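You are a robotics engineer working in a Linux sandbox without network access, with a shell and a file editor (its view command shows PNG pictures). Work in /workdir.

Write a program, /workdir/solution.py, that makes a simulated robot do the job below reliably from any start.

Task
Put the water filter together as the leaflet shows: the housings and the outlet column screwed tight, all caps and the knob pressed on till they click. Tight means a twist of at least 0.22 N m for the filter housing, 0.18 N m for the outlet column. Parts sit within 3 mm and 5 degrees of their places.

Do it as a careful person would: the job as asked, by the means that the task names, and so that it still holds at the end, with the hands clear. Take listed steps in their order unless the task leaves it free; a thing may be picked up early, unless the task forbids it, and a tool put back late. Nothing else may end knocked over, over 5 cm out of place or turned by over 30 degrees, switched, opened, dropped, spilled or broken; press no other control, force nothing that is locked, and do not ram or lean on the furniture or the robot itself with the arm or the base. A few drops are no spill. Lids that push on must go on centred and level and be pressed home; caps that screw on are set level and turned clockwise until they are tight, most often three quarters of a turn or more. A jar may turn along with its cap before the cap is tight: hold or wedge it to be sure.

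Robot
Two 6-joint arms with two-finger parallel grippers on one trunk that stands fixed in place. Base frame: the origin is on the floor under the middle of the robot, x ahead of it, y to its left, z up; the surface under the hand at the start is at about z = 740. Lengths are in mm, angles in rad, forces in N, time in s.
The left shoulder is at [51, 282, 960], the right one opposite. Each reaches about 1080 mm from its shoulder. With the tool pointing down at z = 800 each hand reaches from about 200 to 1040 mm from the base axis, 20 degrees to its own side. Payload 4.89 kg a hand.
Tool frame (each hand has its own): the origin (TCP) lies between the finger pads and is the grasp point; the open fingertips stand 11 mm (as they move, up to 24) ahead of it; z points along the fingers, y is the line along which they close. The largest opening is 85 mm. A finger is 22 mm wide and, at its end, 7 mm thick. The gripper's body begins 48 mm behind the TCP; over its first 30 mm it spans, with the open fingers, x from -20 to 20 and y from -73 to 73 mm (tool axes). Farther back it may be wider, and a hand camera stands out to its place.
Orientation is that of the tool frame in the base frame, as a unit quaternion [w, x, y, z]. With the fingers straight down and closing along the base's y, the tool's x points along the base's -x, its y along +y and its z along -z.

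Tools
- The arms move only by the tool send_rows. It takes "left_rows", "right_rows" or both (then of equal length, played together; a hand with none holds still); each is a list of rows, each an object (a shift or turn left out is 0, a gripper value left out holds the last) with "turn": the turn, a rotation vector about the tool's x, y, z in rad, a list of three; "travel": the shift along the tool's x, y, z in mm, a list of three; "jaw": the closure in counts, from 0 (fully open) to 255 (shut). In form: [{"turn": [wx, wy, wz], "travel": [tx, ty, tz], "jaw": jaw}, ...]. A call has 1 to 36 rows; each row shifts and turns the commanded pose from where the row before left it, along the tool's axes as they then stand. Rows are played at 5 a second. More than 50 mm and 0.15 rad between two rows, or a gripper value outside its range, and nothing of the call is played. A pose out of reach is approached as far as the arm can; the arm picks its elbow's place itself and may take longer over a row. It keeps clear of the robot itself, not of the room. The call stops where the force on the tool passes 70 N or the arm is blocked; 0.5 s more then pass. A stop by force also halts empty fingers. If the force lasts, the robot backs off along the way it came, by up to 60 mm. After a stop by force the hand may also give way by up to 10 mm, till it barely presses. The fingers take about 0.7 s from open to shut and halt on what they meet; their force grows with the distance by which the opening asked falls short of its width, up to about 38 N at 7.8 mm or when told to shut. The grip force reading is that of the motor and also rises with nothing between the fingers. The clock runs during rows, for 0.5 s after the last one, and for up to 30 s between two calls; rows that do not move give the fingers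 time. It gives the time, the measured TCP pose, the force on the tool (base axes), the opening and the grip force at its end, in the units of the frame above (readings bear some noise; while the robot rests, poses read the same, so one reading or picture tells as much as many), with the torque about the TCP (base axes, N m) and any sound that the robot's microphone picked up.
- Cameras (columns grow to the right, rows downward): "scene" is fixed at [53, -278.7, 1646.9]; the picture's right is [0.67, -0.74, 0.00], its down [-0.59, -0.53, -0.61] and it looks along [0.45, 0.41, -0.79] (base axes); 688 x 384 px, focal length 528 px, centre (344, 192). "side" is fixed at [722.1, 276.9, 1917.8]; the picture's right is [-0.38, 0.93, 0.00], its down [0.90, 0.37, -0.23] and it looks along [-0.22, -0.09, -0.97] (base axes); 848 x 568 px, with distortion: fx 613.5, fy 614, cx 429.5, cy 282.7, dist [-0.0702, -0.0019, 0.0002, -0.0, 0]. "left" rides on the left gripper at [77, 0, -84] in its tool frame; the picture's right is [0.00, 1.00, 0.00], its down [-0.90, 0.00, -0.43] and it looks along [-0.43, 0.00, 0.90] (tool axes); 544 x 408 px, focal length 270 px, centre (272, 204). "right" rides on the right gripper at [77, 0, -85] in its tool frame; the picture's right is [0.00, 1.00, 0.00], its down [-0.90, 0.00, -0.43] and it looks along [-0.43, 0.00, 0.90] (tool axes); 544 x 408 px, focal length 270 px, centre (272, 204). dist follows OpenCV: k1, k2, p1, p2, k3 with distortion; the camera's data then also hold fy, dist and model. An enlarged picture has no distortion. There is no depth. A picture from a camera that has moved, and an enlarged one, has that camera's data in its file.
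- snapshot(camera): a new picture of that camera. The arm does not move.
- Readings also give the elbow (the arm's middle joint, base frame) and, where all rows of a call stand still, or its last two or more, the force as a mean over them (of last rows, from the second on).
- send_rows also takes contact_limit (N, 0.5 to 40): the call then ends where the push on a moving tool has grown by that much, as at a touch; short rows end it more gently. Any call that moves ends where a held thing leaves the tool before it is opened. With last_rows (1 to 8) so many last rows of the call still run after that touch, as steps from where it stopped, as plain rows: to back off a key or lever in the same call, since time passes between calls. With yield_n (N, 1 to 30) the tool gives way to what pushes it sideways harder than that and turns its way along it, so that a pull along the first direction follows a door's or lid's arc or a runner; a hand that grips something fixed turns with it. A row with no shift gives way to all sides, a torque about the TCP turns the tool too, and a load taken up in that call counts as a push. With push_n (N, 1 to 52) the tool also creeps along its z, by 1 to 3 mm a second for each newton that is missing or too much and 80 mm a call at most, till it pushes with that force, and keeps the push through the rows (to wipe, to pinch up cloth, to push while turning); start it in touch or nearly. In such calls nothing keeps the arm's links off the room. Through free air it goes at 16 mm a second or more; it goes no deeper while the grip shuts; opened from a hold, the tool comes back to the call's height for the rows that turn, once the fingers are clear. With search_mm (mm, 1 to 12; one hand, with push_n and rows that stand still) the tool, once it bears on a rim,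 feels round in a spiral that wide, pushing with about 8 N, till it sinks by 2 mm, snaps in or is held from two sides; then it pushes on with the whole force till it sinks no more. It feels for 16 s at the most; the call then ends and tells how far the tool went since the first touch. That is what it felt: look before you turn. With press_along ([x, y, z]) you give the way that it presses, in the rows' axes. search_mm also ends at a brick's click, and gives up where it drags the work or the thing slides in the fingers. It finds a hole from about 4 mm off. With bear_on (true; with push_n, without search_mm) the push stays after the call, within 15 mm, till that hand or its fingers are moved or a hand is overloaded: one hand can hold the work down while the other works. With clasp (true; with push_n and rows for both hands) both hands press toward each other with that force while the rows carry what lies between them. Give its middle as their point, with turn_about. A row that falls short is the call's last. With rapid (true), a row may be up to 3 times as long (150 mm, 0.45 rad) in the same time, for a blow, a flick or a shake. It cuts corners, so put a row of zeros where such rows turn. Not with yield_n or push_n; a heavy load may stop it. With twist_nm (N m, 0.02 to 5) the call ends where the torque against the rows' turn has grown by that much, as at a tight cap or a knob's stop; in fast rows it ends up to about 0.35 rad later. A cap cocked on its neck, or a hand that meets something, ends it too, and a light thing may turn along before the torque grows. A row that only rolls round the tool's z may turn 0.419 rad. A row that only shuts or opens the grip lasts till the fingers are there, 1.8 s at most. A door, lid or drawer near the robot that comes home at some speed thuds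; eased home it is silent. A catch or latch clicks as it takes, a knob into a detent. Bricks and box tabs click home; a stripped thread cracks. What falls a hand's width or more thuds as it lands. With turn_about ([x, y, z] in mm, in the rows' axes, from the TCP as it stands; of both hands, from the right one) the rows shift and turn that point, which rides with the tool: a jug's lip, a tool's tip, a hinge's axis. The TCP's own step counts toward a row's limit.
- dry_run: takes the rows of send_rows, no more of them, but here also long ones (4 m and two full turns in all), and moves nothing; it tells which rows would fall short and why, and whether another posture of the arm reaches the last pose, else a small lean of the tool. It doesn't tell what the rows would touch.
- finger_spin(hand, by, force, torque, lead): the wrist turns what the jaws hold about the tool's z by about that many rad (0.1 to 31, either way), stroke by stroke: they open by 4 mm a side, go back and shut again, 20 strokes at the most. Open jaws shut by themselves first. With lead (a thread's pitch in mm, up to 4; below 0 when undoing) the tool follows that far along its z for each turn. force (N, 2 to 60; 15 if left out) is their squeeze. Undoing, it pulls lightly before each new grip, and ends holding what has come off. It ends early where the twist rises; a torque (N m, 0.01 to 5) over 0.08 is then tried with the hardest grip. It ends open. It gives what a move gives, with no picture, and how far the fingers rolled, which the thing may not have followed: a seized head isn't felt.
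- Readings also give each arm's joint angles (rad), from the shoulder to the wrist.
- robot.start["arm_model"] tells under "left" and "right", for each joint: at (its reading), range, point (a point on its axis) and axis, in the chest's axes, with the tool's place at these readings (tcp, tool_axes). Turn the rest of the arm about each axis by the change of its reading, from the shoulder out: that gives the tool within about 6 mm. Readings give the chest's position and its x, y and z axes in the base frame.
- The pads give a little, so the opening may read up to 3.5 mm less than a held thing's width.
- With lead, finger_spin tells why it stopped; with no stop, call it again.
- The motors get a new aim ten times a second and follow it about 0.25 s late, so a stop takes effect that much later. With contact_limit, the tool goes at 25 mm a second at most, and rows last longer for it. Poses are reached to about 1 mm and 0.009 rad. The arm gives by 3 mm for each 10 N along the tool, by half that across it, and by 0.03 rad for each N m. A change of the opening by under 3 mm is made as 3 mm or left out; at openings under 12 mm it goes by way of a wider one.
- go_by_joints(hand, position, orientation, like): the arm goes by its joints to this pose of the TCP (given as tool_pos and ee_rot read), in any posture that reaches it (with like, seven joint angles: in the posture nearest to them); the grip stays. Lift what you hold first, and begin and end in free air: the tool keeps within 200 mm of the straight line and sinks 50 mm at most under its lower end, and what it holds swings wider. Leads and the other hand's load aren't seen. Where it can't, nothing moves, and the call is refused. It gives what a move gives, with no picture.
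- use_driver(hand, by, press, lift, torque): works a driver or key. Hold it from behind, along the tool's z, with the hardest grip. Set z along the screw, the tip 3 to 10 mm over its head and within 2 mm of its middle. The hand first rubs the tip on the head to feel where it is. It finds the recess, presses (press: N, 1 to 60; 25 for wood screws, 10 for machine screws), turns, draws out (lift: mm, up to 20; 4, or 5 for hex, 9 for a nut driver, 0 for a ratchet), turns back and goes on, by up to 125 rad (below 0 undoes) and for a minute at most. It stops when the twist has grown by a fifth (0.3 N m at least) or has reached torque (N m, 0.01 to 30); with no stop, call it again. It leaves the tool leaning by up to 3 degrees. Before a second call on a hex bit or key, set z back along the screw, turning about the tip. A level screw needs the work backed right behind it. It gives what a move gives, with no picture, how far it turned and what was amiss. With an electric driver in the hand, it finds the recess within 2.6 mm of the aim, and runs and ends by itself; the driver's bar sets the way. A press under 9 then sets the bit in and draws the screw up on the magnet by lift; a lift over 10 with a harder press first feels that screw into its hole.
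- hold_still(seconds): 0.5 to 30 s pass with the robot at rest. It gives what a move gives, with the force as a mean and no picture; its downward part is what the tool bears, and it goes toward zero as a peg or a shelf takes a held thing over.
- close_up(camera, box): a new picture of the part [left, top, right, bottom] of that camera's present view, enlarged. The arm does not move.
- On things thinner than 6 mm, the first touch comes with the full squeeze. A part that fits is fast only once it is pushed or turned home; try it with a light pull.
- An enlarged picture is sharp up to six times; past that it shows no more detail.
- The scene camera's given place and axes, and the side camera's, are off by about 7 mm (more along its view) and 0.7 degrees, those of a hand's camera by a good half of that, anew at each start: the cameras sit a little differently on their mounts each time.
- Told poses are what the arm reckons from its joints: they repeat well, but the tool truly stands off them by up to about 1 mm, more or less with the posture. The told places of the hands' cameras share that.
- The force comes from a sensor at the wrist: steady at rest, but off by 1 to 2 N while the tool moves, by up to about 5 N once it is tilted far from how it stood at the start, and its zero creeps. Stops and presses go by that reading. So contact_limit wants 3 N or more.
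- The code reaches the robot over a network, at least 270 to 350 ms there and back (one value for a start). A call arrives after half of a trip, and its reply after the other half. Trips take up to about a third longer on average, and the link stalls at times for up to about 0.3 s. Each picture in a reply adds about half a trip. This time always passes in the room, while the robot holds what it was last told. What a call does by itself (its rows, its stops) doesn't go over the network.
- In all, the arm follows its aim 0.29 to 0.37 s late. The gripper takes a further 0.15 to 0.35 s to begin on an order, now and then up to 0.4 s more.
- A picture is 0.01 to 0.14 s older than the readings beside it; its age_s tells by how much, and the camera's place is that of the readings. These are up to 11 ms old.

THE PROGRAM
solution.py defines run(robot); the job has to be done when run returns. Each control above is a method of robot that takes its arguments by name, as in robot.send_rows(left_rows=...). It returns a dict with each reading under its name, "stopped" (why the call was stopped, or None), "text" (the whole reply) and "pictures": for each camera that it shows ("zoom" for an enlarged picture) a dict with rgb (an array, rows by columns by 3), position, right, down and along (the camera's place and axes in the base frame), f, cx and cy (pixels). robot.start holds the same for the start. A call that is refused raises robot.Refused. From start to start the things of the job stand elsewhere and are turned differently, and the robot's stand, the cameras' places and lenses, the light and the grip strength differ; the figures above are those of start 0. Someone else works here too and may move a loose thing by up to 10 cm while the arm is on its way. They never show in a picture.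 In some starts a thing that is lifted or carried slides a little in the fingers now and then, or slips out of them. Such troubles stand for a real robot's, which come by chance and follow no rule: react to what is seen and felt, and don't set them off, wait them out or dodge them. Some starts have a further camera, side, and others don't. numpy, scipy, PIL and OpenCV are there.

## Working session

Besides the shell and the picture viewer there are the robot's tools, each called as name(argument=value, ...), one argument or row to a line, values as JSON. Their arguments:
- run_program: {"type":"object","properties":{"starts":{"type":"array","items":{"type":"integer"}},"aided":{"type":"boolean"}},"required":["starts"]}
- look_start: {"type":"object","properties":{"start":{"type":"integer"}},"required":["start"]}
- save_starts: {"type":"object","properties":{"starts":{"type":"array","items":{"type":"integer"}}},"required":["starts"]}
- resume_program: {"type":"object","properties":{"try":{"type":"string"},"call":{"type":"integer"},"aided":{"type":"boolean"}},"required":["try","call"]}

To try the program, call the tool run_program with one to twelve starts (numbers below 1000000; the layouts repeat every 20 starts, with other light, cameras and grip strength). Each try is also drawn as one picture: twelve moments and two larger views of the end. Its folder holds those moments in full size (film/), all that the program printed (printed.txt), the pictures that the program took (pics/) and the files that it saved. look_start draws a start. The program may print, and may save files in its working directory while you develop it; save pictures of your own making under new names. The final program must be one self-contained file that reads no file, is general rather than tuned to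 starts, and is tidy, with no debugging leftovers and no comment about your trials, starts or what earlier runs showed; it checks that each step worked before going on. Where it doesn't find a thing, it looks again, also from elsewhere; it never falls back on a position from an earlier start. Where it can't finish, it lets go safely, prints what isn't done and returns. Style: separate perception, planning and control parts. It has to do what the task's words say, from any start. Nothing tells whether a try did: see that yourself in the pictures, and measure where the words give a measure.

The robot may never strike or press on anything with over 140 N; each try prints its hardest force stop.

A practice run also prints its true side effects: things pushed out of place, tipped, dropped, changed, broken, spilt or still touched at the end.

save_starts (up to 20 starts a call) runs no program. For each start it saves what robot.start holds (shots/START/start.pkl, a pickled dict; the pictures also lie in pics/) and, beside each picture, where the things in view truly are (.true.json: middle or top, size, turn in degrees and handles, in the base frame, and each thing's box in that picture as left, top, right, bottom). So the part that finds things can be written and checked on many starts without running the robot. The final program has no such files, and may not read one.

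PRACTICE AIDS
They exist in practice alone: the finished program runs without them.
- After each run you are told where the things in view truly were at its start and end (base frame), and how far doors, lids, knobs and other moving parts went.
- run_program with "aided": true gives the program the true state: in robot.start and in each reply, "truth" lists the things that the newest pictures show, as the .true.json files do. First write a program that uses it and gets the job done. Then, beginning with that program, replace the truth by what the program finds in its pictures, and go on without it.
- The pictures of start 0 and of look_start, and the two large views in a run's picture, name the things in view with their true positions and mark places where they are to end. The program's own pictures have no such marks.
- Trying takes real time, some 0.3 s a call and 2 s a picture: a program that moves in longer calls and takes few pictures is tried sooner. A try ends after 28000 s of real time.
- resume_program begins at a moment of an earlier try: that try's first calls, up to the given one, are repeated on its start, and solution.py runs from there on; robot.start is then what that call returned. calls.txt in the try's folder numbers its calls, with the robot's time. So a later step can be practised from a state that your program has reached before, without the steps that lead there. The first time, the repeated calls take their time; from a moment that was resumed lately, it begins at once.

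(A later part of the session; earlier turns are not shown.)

run_program(
  starts=[61,62,64,67,69,70,73,75,76,78],
  aided=false,
)

```text
start 61: the program ran to its end; ended at 689 s after 341 calls; force stops 0; side effects: none; picture: runs/039_start61/film.png
truly, at the start (base frame, mm): filter base middle [582.0, 200.0, 764.0], turned -86.0 degrees; housing seal middle [440.0, 261.0, 758.0], turned -103.0 degrees; riser pipe middle [526.0, -22.0, 798.0], turned -100.0 degrees; sediment cartridge middle [325.0, 415.0, 776.0], turned -108.0 degrees; housing seal middle [420.0, 175.0, 758.0], turned -103.0 degrees; riser pipe middle [571.0, -29.0, 798.0], turned -100.0 degrees; carbon cartridge middle [662.0, 630.0, 776.0], turned 62.0 degrees; housing seal middle [400.0, 90.0, 758.0], turned -103.0 degrees; riser pipe middle [615.0, -37.0, 798.0], turned -100.0 degrees; resin cartridge middle [471.0, 656.0, 776.0], turned -80.0 degrees; outlet washer middle [384.0, 24.0, 758.0], turned -103.0 degrees; filter spout middle [526.0, -95.0, 760.0], turned -86.0 degrees; retainer cap middle [648.0, -226.0, 748.0], turned 49.0 degrees; filter housing middle [539.0, 482.0, 769.0], turned 102.0 degrees; retainer cap middle [764.0, -119.0, 748.0], turned 106.0 degrees; filter housing middle [422.0, 430.0, 769.0], turned 12.0 degrees
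truly, at the end (base frame, mm): filter base middle [582.0, 200.0, 764.0], turned -86.0 degrees; housing seal middle [576.0, 300.0, 774.0], turned -104.0 degrees; riser pipe middle [587.0, 127.0, 824.0], turned -85.0 degrees; sediment cartridge middle [576.0, 299.0, 825.0], turned -138.0 degrees; housing seal middle [587.0, 128.0, 774.0], turned -102.0 degrees; riser pipe middle [576.0, 299.0, 824.0], turned -69.0 degrees; carbon cartridge middle [581.0, 214.0, 825.0], turned 108.0 degrees; housing seal middle [581.0, 213.0, 774.0], turned -74.0 degrees; riser pipe middle [581.0, 214.0, 824.0], turned -84.0 degrees; resin cartridge middle [587.0, 128.0, 825.0], turned -140.0 degrees; outlet washer middle [384.0, 24.0, 758.0], turned -103.0 degrees; filter spout middle [526.0, -95.0, 760.0], turned -86.0 degrees; retainer cap middle [581.0, 214.0, 870.0], turned 51.0 degrees; filter housing middle [539.0, 482.0, 769.0], turned 102.0 degrees; retainer cap middle [576.0, 299.0, 870.0], turned 136.0 degrees; filter housing middle [422.0, 430.0, 769.0], turned 12.0 degrees
Trying again: the fingers missed the retainer cap.
Trying again: the left arm did not get there: the way is barred.
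Trying again: the left arm did not get there: the way is barred.
Trying again: the left arm did not get there: the way is barred.
Trying again: the left arm did not get there: the way is barred.
Trying again: the left arm did not get there: the way is barred.
Trying again: the left arm did not get there: the way is barred.
Trying again: the left arm did not get there: the way is barred.
Trying again: the left arm did not get there: the way is barred.
Trying again: the left arm did not get there: the way is barred.
Stopped: DEV: too many setbacks. Not fitted: retainer cap, housing, housing, housing, outlet washer, outlet column, spout, knob.
calls 341 clock 688.6 real 1198

start 62: the program ran to its end; ended at 1446 s after 549 calls; force stops 0; side effects: none; picture: runs/039_start62/film.png
truly, at the start (base frame, mm): filter base middle [613.0, 153.0, 764.0], turned 81.0 degrees; housing seal middle [471.0, 264.0, 758.0], turned -91.0 degrees; riser pipe middle [542.0, -101.0, 798.0], turned -79.0 degrees; sediment cartridge middle [390.0, 210.0, 776.0], turned 65.0 degrees; housing seal middle [470.0, 176.0, 758.0], turned -91.0 degrees; riser pipe middle [586.0, -92.0, 798.0], turned -79.0 degrees; carbon cartridge middle [381.0, 299.0, 776.0], turned -51.0 degrees; housing seal middle [468.0, 88.0, 758.0], turned -91.0 degrees; riser pipe middle [630.0, -84.0, 798.0], turned -79.0 degrees; resin cartridge middle [708.0, 441.0, 776.0], turned 7.0 degrees; outlet washer middle [467.0, 21.0, 758.0], turned -91.0 degrees; filter spout middle [646.0, -202.0, 760.0], turned -99.0 degrees; retainer cap middle [461.0, -49.0, 748.0], turned -71.0 degrees; filter housing middle [452.0, 423.0, 769.0], turned -54.0 degrees; retainer cap middle [394.0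, -167.0, 748.0], turned 125.0 degrees; filter housing middle [408.0, 561.0, 769.0], turned -9.0 degrees
truly, at the end (base frame, mm): filter base middle [613.0, 152.0, 764.0], turned 81.0 degrees; housing seal middle [624.0, 224.0, 774.0], turned -93.0 degrees; riser pipe middle [624.0, 223.0, 824.0], turned -48.0 degrees; sediment cartridge middle [599.0, 53.0, 825.0], turned 64.0 degrees; housing seal middle [611.0, 139.0, 774.0], turned -93.0 degrees; riser pipe middle [611.0, 138.0, 824.0], turned -62.0 degrees; carbon cartridge middle [612.0, 138.0, 825.0], turned -65.0 degrees; housing seal middle [598.0, 53.0, 774.0], turned -106.0 degrees; riser pipe middle [599.0, 53.0, 824.0], turned -63.0 degrees; resin cartridge middle [624.0, 223.0, 825.0], turned -8.0 degrees; outlet washer middle [635.0, 295.0, 774.0], turned -95.0 degrees; filter spout middle [673.0, 289.0, 912.0], turned 81.0 degrees; retainer cap middle [624.0, 223.0, 870.0], turned -10.0 degrees; filter housing middle [598.0, 53.0, 834.0], turned -175.0 degrees; retainer cap middle [611.0, 138.0, 870.0], turned 158.0 degrees; filter housing middle [624.0, 223.0, 834.0], turned 180.0 degrees
The filter is put together.
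calls 549 clock 1445.6 real 2933

start 64: the program ran to its end; ended at 1345 s after 481 calls; force stops 0; side effects: none; picture: runs/039_start64/film.png
truly, at the start (base frame, mm): filter base middle [493.0, 196.0, 764.0], turned -89.0 degrees; housing seal middle [300.0, 339.0, 758.0], turned -89.0 degrees; riser pipe middle [437.0, -31.0, 798.0], turned -90.0 degrees; sediment cartridge middle [219.0, 355.0, 776.0], turned 19.0 degrees; housing seal middle [302.0, 251.0, 758.0], turned -89.0 degrees; riser pipe middle [482.0, -30.0, 798.0], turned -90.0 degrees; carbon cartridge middle [281.0, 561.0, 776.0], turned -177.0 degrees; housing seal middle [304.0, 163.0, 758.0], turned -89.0 degrees; riser pipe middle [527.0, -30.0, 798.0], turned -90.0 degrees; resin cartridge middle [210.0, 281.0, 776.0], turned -179.0 degrees; outlet washer middle [306.0, 96.0, 758.0], turned -89.0 degrees; filter spout middle [377.0, -89.0, 760.0], turned -94.0 degrees; retainer cap middle [470.0, -179.0, 748.0], turned 14.0 degrees; filter housing middle [455.0, 644.0, 769.0], turned -104.0 degrees; retainer cap middle [388.0, -175.0, 748.0], turned -105.0 degrees; filter housing middle [330.0, 488.0, 769.0], turned 175.0 degrees
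truly, at the end (base frame, mm): filter base middle [493.0, 194.0, 764.0], turned -90.0 degrees; housing seal middle [494.0, 122.0, 774.0], turned -12.0 degrees; riser pipe middle [494.0, 122.0, 824.0], turned -76.0 degrees; sediment cartridge middle [493.0, 294.0, 825.0], turned 33.0 degrees; housing seal middle [494.0, 208.0, 774.0], turned 2.0 degrees; riser pipe middle [493.0, 208.0, 824.0], turned -74.0 degrees; carbon cartridge middle [493.0, 209.0, 825.0], turned 107.0 degrees; housing seal middle [493.0, 294.0, 774.0], turned -74.0 degrees; riser pipe middle [493.0, 294.0, 824.0], turned -60.0 degrees; resin cartridge middle [494.0, 123.0, 825.0], turned -164.0 degrees; outlet washer middle [495.0, 49.0, 774.0], turned -12.0 degrees; filter spout middle [377.0, -89.0, 760.0], turned -94.0 degrees; retainer cap middle [494.0, 122.0, 870.0], turned 150.0 degrees; filter housing middle [494.0, 122.0, 834.0], turned -18.0 degrees; retainer cap middle [493.0, 294.0, 870.0], turned -15.0 degrees; filter housing middle [493.0, 208.0, 834.0], turned -151.0 degrees
Stopped: no grasp reaches the spout. Not fitted: spout, knob.
calls 481 clock 1344.8 real 2746

start 67: the program ran to its end; ended at 1643 s after 628 calls; force stops 0; side effects: none; picture: runs/039_start67/film.png
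truly, at the start (base frame, mm): filter base middle [450.0, 237.0, 764.0], turned -82.0 degrees; housing seal middle [295.0, 373.0, 758.0], turned -84.0 degrees; riser pipe middle [444.0, -2.0, 798.0], turned -82.0 degrees; sediment cartridge middle [637.0, 508.0, 776.0], turned 21.0 degrees; housing seal middle [303.0, 285.0, 758.0], turned -84.0 degrees; riser pipe middle [489.0, 4.0, 798.0], turned -82.0 degrees; carbon cartridge middle [194.0, 273.0, 776.0], turned -28.0 degrees; housing seal middle [312.0, 198.0, 758.0], turned -84.0 degrees; riser pipe middle [534.0, 10.0, 798.0], turned -82.0 degrees; resin cartridge middle [329.0, 486.0, 776.0], turned -10.0 degrees; outlet washer middle [319.0, 131.0, 758.0], turned -84.0 degrees; filter spout middle [450.0, -170.0, 760.0], turned 74.0 degrees; retainer cap middle [286.0, 59.0, 748.0], turned -103.0 degrees; filter housing middle [484.0, 495.0, 769.0], turned -148.0 degrees; retainer cap middle [334.0, -130.0, 748.0], turned 114.0 degrees; filter housing middle [292.0, 570.0, 769.0], turned 165.0 degrees
truly, at the end (base frame, mm): filter base middle [449.0, 237.0, 764.0], turned -82.0 degrees; housing seal middle [459.0, 165.0, 774.0], turned -72.0 degrees; riser pipe middle [434.0, 336.0, 824.0], turned -55.0 degrees; sediment cartridge middle [435.0, 336.0, 825.0], turned 22.0 degrees; housing seal middle [446.0, 250.0, 774.0], turned 8.0 degrees; riser pipe middle [459.0, 166.0, 824.0], turned -22.0 degrees; carbon cartridge middle [448.0, 251.0, 825.0], turned -13.0 degrees; housing seal middle [433.0, 336.0, 774.0], turned -59.0 degrees; riser pipe middle [447.0, 251.0, 824.0], turned -98.0 degrees; resin cartridge middle [459.0, 166.0, 825.0], turned -69.0 degrees; outlet washer middle [470.0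, 93.0, 774.0], turned 24.0 degrees; filter spout middle [431.0, 88.0, 912.0], turned -82.0 degrees; retainer cap middle [459.0, 166.0, 870.0], turned -44.0 degrees; filter housing middle [434.0, 336.0, 834.0], turned -6.0 degrees; retainer cap middle [447.0, 251.0, 870.0], turned 159.0 degrees; filter housing middle [447.0, 251.0, 834.0], turned -161.0 degrees
Trying again: the riser pipe is not where it was.
Trying again: the outlet washer has slipped out.
Trying again: the outlet washer has slipped out.
Trying again: the spout is not where it was.
The filter is put together.
calls 628 clock 1642.4 real 3149

start 69: the program ran to its end; ended at 1445 s after 526 calls; force stops 0; side effects: none; picture: runs/039_start69/film.png
truly, at the start (base frame, mm): filter base middle [598.0, 265.0, 764.0], turned -89.0 degrees; housing seal middle [489.0, 432.0, 758.0], turned -91.0 degrees; riser pipe middle [589.0, 35.0, 798.0], turned -89.0 degrees; sediment cartridge middle [483.0, 571.0, 776.0], turned 169.0 degrees; housing seal middle [488.0, 344.0, 758.0], turned -91.0 degrees; riser pipe middle [634.0, 36.0, 798.0], turned -89.0 degrees; carbon cartridge middle [570.0, 500.0, 776.0], turned -136.0 degrees; housing seal middle [487.0, 256.0, 758.0], turned -91.0 degrees; riser pipe middle [679.0, 36.0, 798.0], turned -89.0 degrees; resin cartridge middle [644.0, 536.0, 776.0], turned 135.0 degrees; outlet washer middle [486.0, 190.0, 758.0], turned -91.0 degrees; filter spout middle [703.0, -127.0, 760.0], turned 106.0 degrees; retainer cap middle [496.0, -156.0, 748.0], turned 144.0 degrees; filter housing middle [383.0, 712.0, 769.0], turned -3.0 degrees; retainer cap middle [372.0, 320.0, 748.0], turned -87.0 degrees; filter housing middle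 [380.0, 470.0, 769.0], turned 120.0 degrees
truly, at the end (base frame, mm): filter base middle [598.0, 265.0, 764.0], turned -89.0 degrees; housing seal middle [598.0, 279.0, 774.0], turned -122.0 degrees; riser pipe middle [596.0, 365.0, 824.0], turned -44.0 degrees; sediment cartridge middle [595.0, 365.0, 825.0], turned 153.0 degrees; housing seal middle [600.0, 193.0, 774.0], turned -105.0 degrees; riser pipe middle [600.0, 193.0, 824.0], turned -75.0 degrees; carbon cartridge middle [597.0, 279.0, 825.0], turned -165.0 degrees; housing seal middle [595.0, 364.0, 774.0], turned -90.0 degrees; riser pipe middle [598.0, 279.0, 824.0], turned -74.0 degrees; resin cartridge middle [599.0, 192.0, 825.0], turned 90.0 degrees; outlet washer middle [603.0, 120.0, 774.0], turned 23.0 degrees; filter spout middle [563.0, 119.0, 912.0], turned -89.0 degrees; retainer cap middle [600.0, 193.0, 870.0], turned -141.0 degrees; filter housing middle [600.0, 193.0, 834.0], turned 164.0 degrees; retainer cap middle [598.0, 279.0, 870.0], turned -86.0 degrees; filter housing middle [596.0, 365.0, 834.0], turned -141.0 degrees
Trying again: the inlet cap is not where it was.
Trying again: the housing has slipped out.
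The filter is put together.
calls 526 clock 1444.6 real 2903

start 70: the program ran to its end; ended at 1498 s after 591 calls; force stops 0; side effects: none; picture: runs/039_start70/film.png
truly, at the start (base frame, mm): filter base middle [526.0, 249.0, 764.0], turned -99.0 degrees; housing seal middle [365.0, 305.0, 758.0], turned -93.0 degrees; riser pipe middle [439.0, -27.0, 798.0], turned -93.0 degrees; sediment cartridge middle [641.0, 530.0, 776.0], turned 169.0 degrees; housing seal middle [361.0, 217.0, 758.0], turned -93.0 degrees; riser pipe middle [484.0, -29.0, 798.0], turned -93.0 degrees; carbon cartridge middle [309.0, 396.0, 776.0], turned -169.0 degrees; housing seal middle [356.0, 129.0, 758.0], turned -93.0 degrees; riser pipe middle [529.0, -31.0, 798.0], turned -93.0 degrees; resin cartridge middle [414.0, 693.0, 776.0], turned -72.0 degrees; outlet washer middle [353.0, 63.0, 758.0], turned -93.0 degrees; filter spout middle [477.0, -97.0, 760.0], turned -100.0 degrees; retainer cap middle [334.0, -31.0, 748.0], turned 96.0 degrees; filter housing middle [292.0, 565.0, 769.0], turned -86.0 degrees; retainer cap middle [725.0, -114.0, 748.0], turned -101.0 degrees; filter housing middle [469.0, 533.0, 769.0], turned -55.0 degrees
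truly, at the end (base frame, mm): filter base middle [526.0, 249.0, 764.0], turned -99.0 degrees; housing seal middle [527.0, 263.0, 774.0], turned -98.0 degrees; riser pipe middle [515.0, 178.0, 824.0], turned -76.0 degrees; sediment cartridge middle [541.0, 349.0, 825.0], turned 139.0 degrees; housing seal middle [540.0, 348.0, 774.0], turned -62.0 degrees; riser pipe middle [528.0, 263.0, 824.0], turned -63.0 degrees; carbon cartridge middle [528.0, 262.0, 825.0], turned 175.0 degrees; housing seal middle [515.0, 177.0, 774.0], turned -93.0 degrees; riser pipe middle [541.0, 348.0, 824.0], turned -62.0 degrees; resin cartridge middle [515.0, 178.0, 825.0], turned -162.0 degrees; outlet washer middle [504.0, 105.0, 774.0], turned 9.0 degrees; filter spout middle [466.0, 112.0, 912.0], turned -99.0 degrees; retainer cap middle [541.0, 348.0, 870.0], turned 142.0 degrees; filter housing middle [528.0, 263.0, 834.0], turned 5.0 degrees; retainer cap middle [515.0, 178.0, 870.0], turned -71.0 degrees; filter housing middle [541.0, 348.0, 834.0], turned -142.0 degrees
Trying again: the housing has slipped out.
The filter is put together.
calls 591 clock 1497.6 real 3073

start 73: the program crashed; ended at 264 s after 142 calls; force stops 0; side effects: none; picture: runs/039_start73/film.png
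truly, at the start (base frame, mm): filter base middle [462.0, 242.0, 764.0], turned -80.0 degrees; housing seal middle [309.0, 323.0, 758.0], turned -88.0 degrees; riser pipe middle [406.0, 9.0, 798.0], turned -99.0 degrees; sediment cartridge middle [214.0, 282.0, 776.0], turned 120.0 degrees; housing seal middle [312.0, 235.0, 758.0], turned -88.0 degrees; riser pipe middle [451.0, 2.0, 798.0], turned -99.0 degrees; carbon cartridge middle [231.0, 352.0, 776.0], turned 10.0 degrees; housing seal middle [314.0, 147.0, 758.0], turned -88.0 degrees; riser pipe middle [495.0, -5.0, 798.0], turned -99.0 degrees; resin cartridge middle [263.0, 466.0, 776.0], turned 78.0 degrees; outlet washer middle [316.0, 80.0, 758.0], turned -88.0 degrees; filter spout middle [366.0, -154.0, 760.0], turned -167.0 degrees; retainer cap middle [252.0, -64.0, 748.0], turned -137.0 degrees; filter housing middle [235.0, 575.0, 769.0], turned -22.0 degrees; retainer cap middle [310.0, -48.0, 748.0], turned -179.0 degrees; filter housing middle [381.0, 599.0, 769.0], turned -164.0 degrees
truly, at the end (base frame, mm): filter base middle [462.0, 242.0, 764.0], turned -80.0 degrees; housing seal middle [466.0, 157.0, 786.0], turned -8.0 degrees; riser pipe middle [406.0, 9.0, 798.0], turned -99.0 degrees; sediment cartridge middle [214.0, 282.0, 776.0], turned 120.0 degrees; housing seal middle [460.0, 255.0, 774.0], turned -37.0 degrees; riser pipe middle [451.0, 2.0, 798.0], turned -99.0 degrees; carbon cartridge middle [231.0, 352.0, 776.0], turned 10.0 degrees; housing seal middle [445.0, 341.0, 774.0], turned -58.0 degrees; riser pipe middle [495.0, -5.0, 798.0], turned -99.0 degrees; resin cartridge middle [263.0, 466.0, 776.0], turned 78.0 degrees; outlet washer middle [316.0, 80.0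, 758.0], turned -88.0 degrees; filter spout middle [366.0, -154.0, 760.0], turned -167.0 degrees; retainer cap middle [252.0, -64.0, 748.0], turned -137.0 degrees; filter housing middle [235.0, 575.0, 769.0], turned -22.0 degrees; retainer cap middle [310.0, -48.0, 748.0], turned -179.0 degrees; filter housing middle [381.0, 599.0, 769.0], turned -164.0 degrees
Trying again: the inlet cap is not where it was.
Traceback (most recent call last):
  File "solution.py", line 2738, in run
    try: _run(_Robot(robot))
         ~~~~^^^^^^^^^^^^^^^
  File "solution.py", line 2621, in run
    job.do(steps[0])
    ~~~~~~^^^^^^^^^^
  File "solution.py", line 2721, in _do_logged
    _do(s, step)
    ~~~^^^^^^^^^
  File "solution.py", line 2595, in do
    on_guide = on_guide or self.fetch(step)
                           ~~~~~~~~~~^^^^^^
  File "solution.py", line 2579, in fetch
    self.mount(arm, step)
    ~~~~~~~~~~^^^^^^^^^^^
  File "solution.py", line 2437, in mount
    cost, place = self.planner.best_mount(arm.hand, step, arm.load[1], None)
                                                          ~~~~~~~~^^^
TypeError: 'NoneType' object is not subscriptable

start 75: the program ran to its end; ended at 1401 s after 554 calls; force stops 0; side effects: none; picture: runs/039_start75/film.png
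truly, at the start (base frame, mm): filter base middle [521.0, 164.0, 764.0], turned -89.0 degrees; housing seal middle [312.0, 260.0, 758.0], turned -91.0 degrees; riser pipe middle [459.0, -79.0, 798.0], turned -94.0 degrees; sediment cartridge middle [425.0, 402.0, 776.0], turned -20.0 degrees; housing seal middle [310.0, 172.0, 758.0], turned -91.0 degrees; riser pipe middle [504.0, -82.0, 798.0], turned -94.0 degrees; carbon cartridge middle [529.0, 583.0, 776.0], turned -34.0 degrees; housing seal middle [308.0, 84.0, 758.0], turned -91.0 degrees; riser pipe middle [548.0, -84.0, 798.0], turned -94.0 degrees; resin cartridge middle [695.0, 591.0, 776.0], turned 74.0 degrees; outlet washer middle [306.0, 17.0, 758.0], turned -91.0 degrees; filter spout middle [661.0, -235.0, 760.0], turned 69.0 degrees; retainer cap middle [388.0, -91.0, 748.0], turned -9.0 degrees; filter housing middle [542.0, 473.0, 769.0], turned -167.0 degrees; retainer cap middle [270.0, -56.0, 748.0], turned -90.0 degrees; filter housing middle [314.0, 601.0, 769.0], turned -105.0 degrees
truly, at the end (base frame, mm): filter base middle [520.0, 165.0, 764.0], turned -89.0 degrees; housing seal middle [522.0, 93.0, 774.0], turned -30.0 degrees; riser pipe middle [520.0, 179.0, 824.0], turned -61.0 degrees; sediment cartridge middle [519.0, 265.0, 825.0], turned -35.0 degrees; housing seal middle [519.0, 265.0, 774.0], turned -77.0 degrees; riser pipe middle [522.0, 93.0, 824.0], turned -76.0 degrees; carbon cartridge middle [521.0, 179.0, 825.0], turned -4.0 degrees; housing seal middle [520.0, 178.0, 774.0], turned -76.0 degrees; riser pipe middle [519.0, 264.0, 824.0], turned -67.0 degrees; resin cartridge middle [522.0, 94.0, 825.0], turned 120.0 degrees; outlet washer middle [523.0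, 19.0, 774.0], turned 24.0 degrees; filter spout middle [484.0, 19.0, 912.0], turned -90.0 degrees; retainer cap middle [519.0, 264.0, 870.0], turned 35.0 degrees; filter housing middle [519.0, 265.0, 834.0], turned -23.0 degrees; retainer cap middle [522.0, 93.0, 870.0], turned -59.0 degrees; filter housing middle [522.0, 93.0, 834.0], turned -167.0 degrees
The filter is put together.
calls 554 clock 1400.9 real 2909

start 76: the program ran to its end; ended at 1483 s after 538 calls; force stops 0; side effects: none; picture: runs/039_start76/film.png
truly, at the start (base frame, mm): filter base middle [622.0, 203.0, 764.0], turned -101.0 degrees; housing seal middle [456.0, 312.0, 758.0], turned -89.0 degrees; riser pipe middle [599.0, -32.0, 798.0], turned -97.0 degrees; sediment cartridge middle [632.0, 668.0, 776.0], turned -176.0 degrees; housing seal middle [458.0, 224.0, 758.0], turned -89.0 degrees; riser pipe middle [643.0, -37.0, 798.0], turned -97.0 degrees; carbon cartridge middle [492.0, 633.0, 776.0], turned 117.0 degrees; housing seal middle [460.0, 136.0, 758.0], turned -89.0 degrees; riser pipe middle [688.0, -43.0, 798.0], turned -97.0 degrees; resin cartridge middle [361.0, 281.0, 776.0], turned 166.0 degrees; outlet washer middle [462.0, 69.0, 758.0], turned -89.0 degrees; filter spout middle [528.0, -144.0, 760.0], turned 17.0 degrees; retainer cap middle [474.0, -22.0, 748.0], turned -115.0 degrees; filter housing middle [493.0, 534.0, 769.0], turned 153.0 degrees; retainer cap middle [381.0, -86.0, 748.0], turned 30.0 degrees; filter housing middle [356.0, 510.0, 768.0], turned -24.0 degrees
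truly, at the end (base frame, mm): filter base middle [621.0, 204.0, 764.0], turned -101.0 degrees; housing seal middle [640.0, 302.0, 774.0], turned -89.0 degrees; riser pipe middle [641.0, 302.0, 824.0], turned -68.0 degrees; sediment cartridge middle [640.0, 302.0, 825.0], turned -116.0 degrees; housing seal middle [624.0, 218.0, 774.0], turned -92.0 degrees; riser pipe middle [624.0, 218.0, 824.0], turned -66.0 degrees; carbon cartridge middle [625.0, 217.0, 825.0], turned 73.0 degrees; housing seal middle [608.0, 133.0, 774.0], turned -89.0 degrees; riser pipe middle [608.0, 133.0, 824.0], turned -82.0 degrees; resin cartridge middle [607.0, 133.0, 825.0], turned 151.0 degrees; outlet washer middle [593.0, 62.0, 774.0], turned 15.0 degrees; filter spout middle [555.0, 69.0, 912.0], turned -100.0 degrees; retainer cap middle [624.0, 218.0, 870.0], turned -85.0 degrees; filter housing middle [624.0, 218.0, 834.0], turned -27.0 degrees; retainer cap middle [641.0, 302.0, 870.0], turned 75.0 degrees; filter housing middle [607.0, 133.0, 834.0], turned -159.0 degrees
Trying again: the spout is not where it was.
The filter is put together.
calls 538 clock 1483.2 real 3093

start 78: the program ran to its end; ended at 1668 s after 623 calls; force stops 0; side effects: none; picture: runs/039_start78/film.png
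truly, at the start (base frame, mm): filter base middle [597.0, 94.0, 764.0], turned -88.0 degrees; housing seal middle [442.0, 168.0, 758.0], turned -86.0 degrees; riser pipe middle [558.0, -135.0, 798.0], turned -90.0 degrees; sediment cartridge middle [528.0, 325.0, 776.0], turned -96.0 degrees; housing seal middle [447.0, 80.0, 758.0], turned -86.0 degrees; riser pipe middle [603.0, -135.0, 798.0], turned -90.0 degrees; carbon cartridge middle [600.0, 337.0, 776.0], turned -91.0 degrees; housing seal middle [452.0, -7.0, 758.0], turned -86.0 degrees; riser pipe middle [648.0, -135.0, 798.0], turned -90.0 degrees; resin cartridge middle [651.0, 596.0, 776.0], turned 133.0 degrees; outlet washer middle [457.0, -74.0, 758.0], turned -86.0 degrees; filter spout middle [597.0, -194.0, 760.0], turned -91.0 degrees; retainer cap middle [690.0, 109.0, 748.0], turned 1.0 degrees; filter housing middle [379.0, 444.0, 769.0], turned 152.0 degrees; retainer cap middle [370.0, 77.0, 748.0], turned -87.0 degrees; filter housing middle [490.0, 462.0, 769.0], turned 91.0 degrees
truly, at the end (base frame, mm): filter base middle [597.0, 94.0, 764.0], turned -87.0 degrees; housing seal middle [600.0, 22.0, 774.0], turned -104.0 degrees; riser pipe middle [600.0, 22.0, 824.0], turned -74.0 degrees; sediment cartridge middle [592.0, 193.0, 825.0], turned -128.0 degrees; housing seal middle [596.0, 108.0, 774.0], turned -72.0 degrees; riser pipe middle [596.0, 108.0, 824.0], turned -73.0 degrees; carbon cartridge middle [597.0, 108.0, 825.0], turned -105.0 degrees; housing seal middle [592.0, 194.0, 774.0], turned -56.0 degrees; riser pipe middle [592.0, 194.0, 824.0], turned -76.0 degrees; resin cartridge middle [600.0, 22.0, 825.0], turned 44.0 degrees; outlet washer middle [604.0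, -51.0, 774.0], turned -81.0 degrees; filter spout middle [564.0, -52.0, 912.0], turned -88.0 degrees; retainer cap middle [600.0, 22.0, 870.0], turned 2.0 degrees; filter housing middle [600.0, 22.0, 834.0], turned 176.0 degrees; retainer cap middle [592.0, 194.0, 870.0], turned -72.0 degrees; filter housing middle [596.0, 108.0, 834.0], turned 166.0 degrees
Trying again: the sediment cartridge is not where it was.
Trying again: the outlet washer has slipped out.
The filter is put together.
calls 623 clock 1668.3 real 3163
```

```bash
cd /workdir && tail -45 runs/039_start61/log.txt | cut -c1-220; echo ======; tail -30 runs/039_start73/log.txt | cut -c1-220; echo ======; tail -12 runs/039_start64/log.txt | cut -c1-220
```

```text
c273 t487    sight v041 [ 764.82 -120.22  740.77] d [-0.35  1.55  0.32] dyaw 0.0 sup 0.83 scale 1.013
c277 t495    take True 28.9
c279 t502    held  v042 d [ 0.66 -0.43 -0.31] turn [0.32 0.14 0.  ] sup 0.86 scale 1.010
c280 t502    guide v043 d [0.6  0.53 0.22] alone [-0.14  0.15  0.22] sup 0.53 scale 1.006
c288 t515    insert True foot 123.6 rest 126.0
c289 t518       send_rows {'push_n': 36.0} {'heard': 'snap'} [577.5, 298.7, 885.0] F [-4.9, -0.3, 35.3] open 28.3
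c293 t528       send_rows {'contact_limit': 5.0} {'stopped': 'touch'} [576.7, 298.5, 902.0] F [-0.2, -0.2, 1.3] open 0.0
c294 t529    press -0.0 0.0 draw 0.0 snap
c294 t529 ==== STEP 11 retainer cap real 840 cpu 50 rss 425
c294 t529 retainer cap -14.0 left  [ 649. -228.  767.] -15/0 49.0 -> [582. 213. 889.] -15/0 cost 1.0 real 842
c296 t536    sight v044 [ 649.05 -227.54  740.45] d [-0.02  0.43  0.35] dyaw 0.0 sup 0.84 scale 1.014
c300 t544    take True 28.9
c302 t548    held  v045 d [-0.21 -1.09 -1.19] turn [ 0.49 -0.01  0.  ] sup 0.88 scale 1.009
c303 t548    guide v046 d [-0.11 -0.4  -0.11] alone [-0.09  0.32  0.38] sup 0.45 scale 0.997
c311 t561    insert True foot 123.9 rest 126.0
c312 t565       send_rows {'push_n': 36.0} {'heard': 'snap'} [582.9, 212.9, 885.1] F [-4.1, 1.3, 35.1] open 28.9
c316 t574       send_rows {'contact_limit': 5.0} {'stopped': 'touch'} [582.5, 212.0, 902.0] F [-0.1, -0.2, 1.1] open 0.0
c317 t575    press -0.0 0.0 draw 0.0 snap
c317 t575 ==== STEP 12 retainer cap real 941 cpu 54 rss 425
c317 t575 retainer cap 72.0 left  [ 424. -203.  767.] -75/-20 49.0 -> [583. 128. 888.] -15/-20 cost 3.6 real 943
c319 t584    sight v047 [ 424.96 -206.77  740.7 ] d [-0.21  0.41  0.44] dyaw -0.0 sup 0.91 scale 1.014
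c325 t595 PRINT Trying again: the fingers missed the retainer cap.
c332 t609    guesses retainer cap [510, -204, 746]/160:0.90 [645, -273, 749]/53:0.19 [569, -261, 820]/10:0.18 [492, -179, 842]/15:0.07
c339 t634    inspect v048 3 [509, -203, 747]/179:0.88 rest [509, -203, 748]/0:0.88
c339 t634 retainer cap 72.0 left STAGE [ 492. -194.  764.] 150/54 49.0 -> [454.   1. 764.] -150/54 cost 6.6 real 1041
c340 t658 PRINT Trying again: the left arm did not get there: the way is barred.
c340 t658 retainer cap 72.0 left STAGE [ 492. -194.  764.] 150/54 49.0 -> [454.   1. 764.] -150/54 cost 11.2 real 1072
c340 t658 PRINT Trying again: the left arm did not get there: the way is barred.
c340 t658 retainer cap 72.0 left STAGE [ 492. -194.  764.] 150/54 49.0 -> [454.   1. 764.] -150/54 cost 16.2 real 1085
c340 t658 PRINT Trying again: the left arm did not get there: the way is barred.
c340 t658 retainer cap 72.0 left STAGE [ 492. -194.  764.] 150/54 49.0 -> [454.   1. 764.] -150/54 cost 21.2 real 1097
c340 t658 PRINT Trying again: the left arm did not get there: the way is barred.
c340 t658 retainer cap 72.0 left STAGE [ 492. -194.  764.] 150/54 49.0 -> [454.   1. 764.] -150/54 cost 26.2 real 1108
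c340 t658 PRINT Trying again: the left arm did not get there: the way is barred.
c340 t658 retainer cap 72.0 left STAGE [ 492. -194.  764.] 150/54 49.0 -> [454.   1. 764.] -150/54 cost 31.2 real 1121
c340 t658 PRINT Trying again: the left arm did not get there: the way is barred.
c340 t658 retainer cap 72.0 left STAGE [ 492. -194.  764.] 150/54 49.0 -> [454.   1. 764.] -150/54 cost 36.2 real 1132
c340 t658 PRINT Trying again: the left arm did not get there: the way is barred.
c340 t658 retainer cap 72.0 left STAGE [ 492. -194.  764.] 150/54 49.0 -> [454.   1. 764.] -150/54 cost 41.2 real 1144
c340 t658 PRINT Trying again: the left arm did not get there: the way is barred.
c340 t658 retainer cap 72.0 left STAGE [ 492. -194.  764.] 150/54 49.0 -> [454.   1. 764.] -150/54 cost 46.2 real 1158
c340 t658 PRINT Trying again: the left arm did not get there: the way is barred.
c340 t658 retainer cap 72.0 left STAGE [ 492. -194.  764.] 150/54 49.0 -> [454.   1. 764.] -150/54 cost 51.2 real 1171
c340 t658 PRINT Trying again: the left arm did not get there: the way is barred.
c340 t658 PRINT Stopped: DEV: too many setbacks. Not fitted: retainer cap, housing, housing, housing, outlet washer, outlet column, spout, knob.
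======
c128 t237    seated v015 d [ 0.41 -0.09  0.21] turn [-0.57 -0.69 -0.  ] sup 0.80 scale 0.999
c128 t237 ==== STEP 3 seal real 374 cpu 35 rss 430
c128 t237 seal 72.0 left  [336. 323. 781.] -90/-0 20.4 -> [482. 196. 797.] -15/0 cost 1.7 real 374
c130 t244    sight v016 [309.14 322.94 755.94] d [-0.86 -0.36  0.12] dyaw -0.0 sup 0.96 scale 1.005
c136 t255    take True 6.4
c138 t258    held  v017 d [1.31 0.47 0.98] turn [-1.44 -0.44  2.9 ] sup 0.73 scale 0.998
c139 t258    guide v018 d [ -4.98 -12.45   0.14] alone [0. 0. 0.] sup 0.30 scale 1.003
c140 t261       send_rows {} {'stopped': 'stopped in row 1 (left hand): the held thing left the tool; the commanded pose is now the measured one'} [484.9, 214.1, 868.0] F [0.2, 0.2, 0.1] open 0.0
c142 t263    find_base [461.9  241.63 740.  ] -80.57
c142 t263 Traceback (most recent call last):
  File "solution.py", line 2738, in run
    try: _run(_Robot(robot))
         ~~~~^^^^^^^^^^^^^^^
  File "solution.py", line 2621, in run
    job.do(steps[0])
    ~~~~~~^^^^^^^^^^
  File "solution.py", line 2721, in _do_logged
    _do(s, step)
    ~~~^^^^^^^^^
  File "solution.py", line 2595, in do
    on_guide = on_guide or self.fetch(step)
                           ~~~~~~~~~~^^^^^^
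  File "solution.py", line 2579, in fetch
    self.mount(arm, step)
    ~~~~~~~~~~^^^^^^^^^^^
  File "solution.py", line 2437, in mount
    cost, place = self.planner.best_mount(arm.hand, step, arm.load[1], None)
                                                          ~~~~~~~~^^^
TypeError: 'NoneType' object is not subscriptable

======
c462 t1186    take True 26.8
c464 t1188    held  v071 d [-0.05 -0.19 -0.39] turn [ 0.21  0.19 -0.  ] sup 0.75 scale 0.999
c465 t1188    guide v072 d [ 0.47  0.16 -0.02] alone [0. 0. 0.] sup 0.73 scale 0.999
c473 t1202       send_rows {'contact_limit': 7.0} {'stopped': 'touch'} [493.4, 48.7, 900.4] F [-0.4, -1.0, -2.1] open 26.8
c473 t1202    insert True foot 44.5 rest 45.0
c474 t1272       finger_spin {'hand': 'left', 'by': 30.0, 'force': 25, 'torque': 0.3, 'lead': 1.45} {'fingers rolled': '18.326', 'strokes': '7'} [493.9, 48.8, 895.8] F [-0.4, -1.1, 0.4] open 41.2
c475 t1303       finger_spin {'hand': 'left', 'by': 5.0, 'force': 25, 'torque': 0.3, 'lead': 1.45} {'fingers rolled': '4.992', 'strokes': '3'} [493.1, 48.6, 895.1] F [-0.2, -1.3, 0.3] open 41.2
c476 t1330       finger_spin {'hand': 'left', 'by': 5.0, 'force': 25, 'torque': 0.3, 'lead': 1.45} {'stopped': 'the twist at the wrist rose to the torque asked for', 'fingers rolled': '2.251', 'strokes': '3'} [491.9, 49.
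c479 t1337       send_rows {'contact_limit': 5.0} {'stopped': 'touch'} [494.4, 47.5, 947.0] F [-0.8, -1.3, 1.1] open 0.0
c480 t1338    press -0.1 0.0 draw 0.0 
c480 t1338 ==== STEP 18 spout real 2733 cpu 71 rss 427
c480 t1338 PRINT Stopped: no grasp reaches the spout. Not fitted: spout, knob.
```

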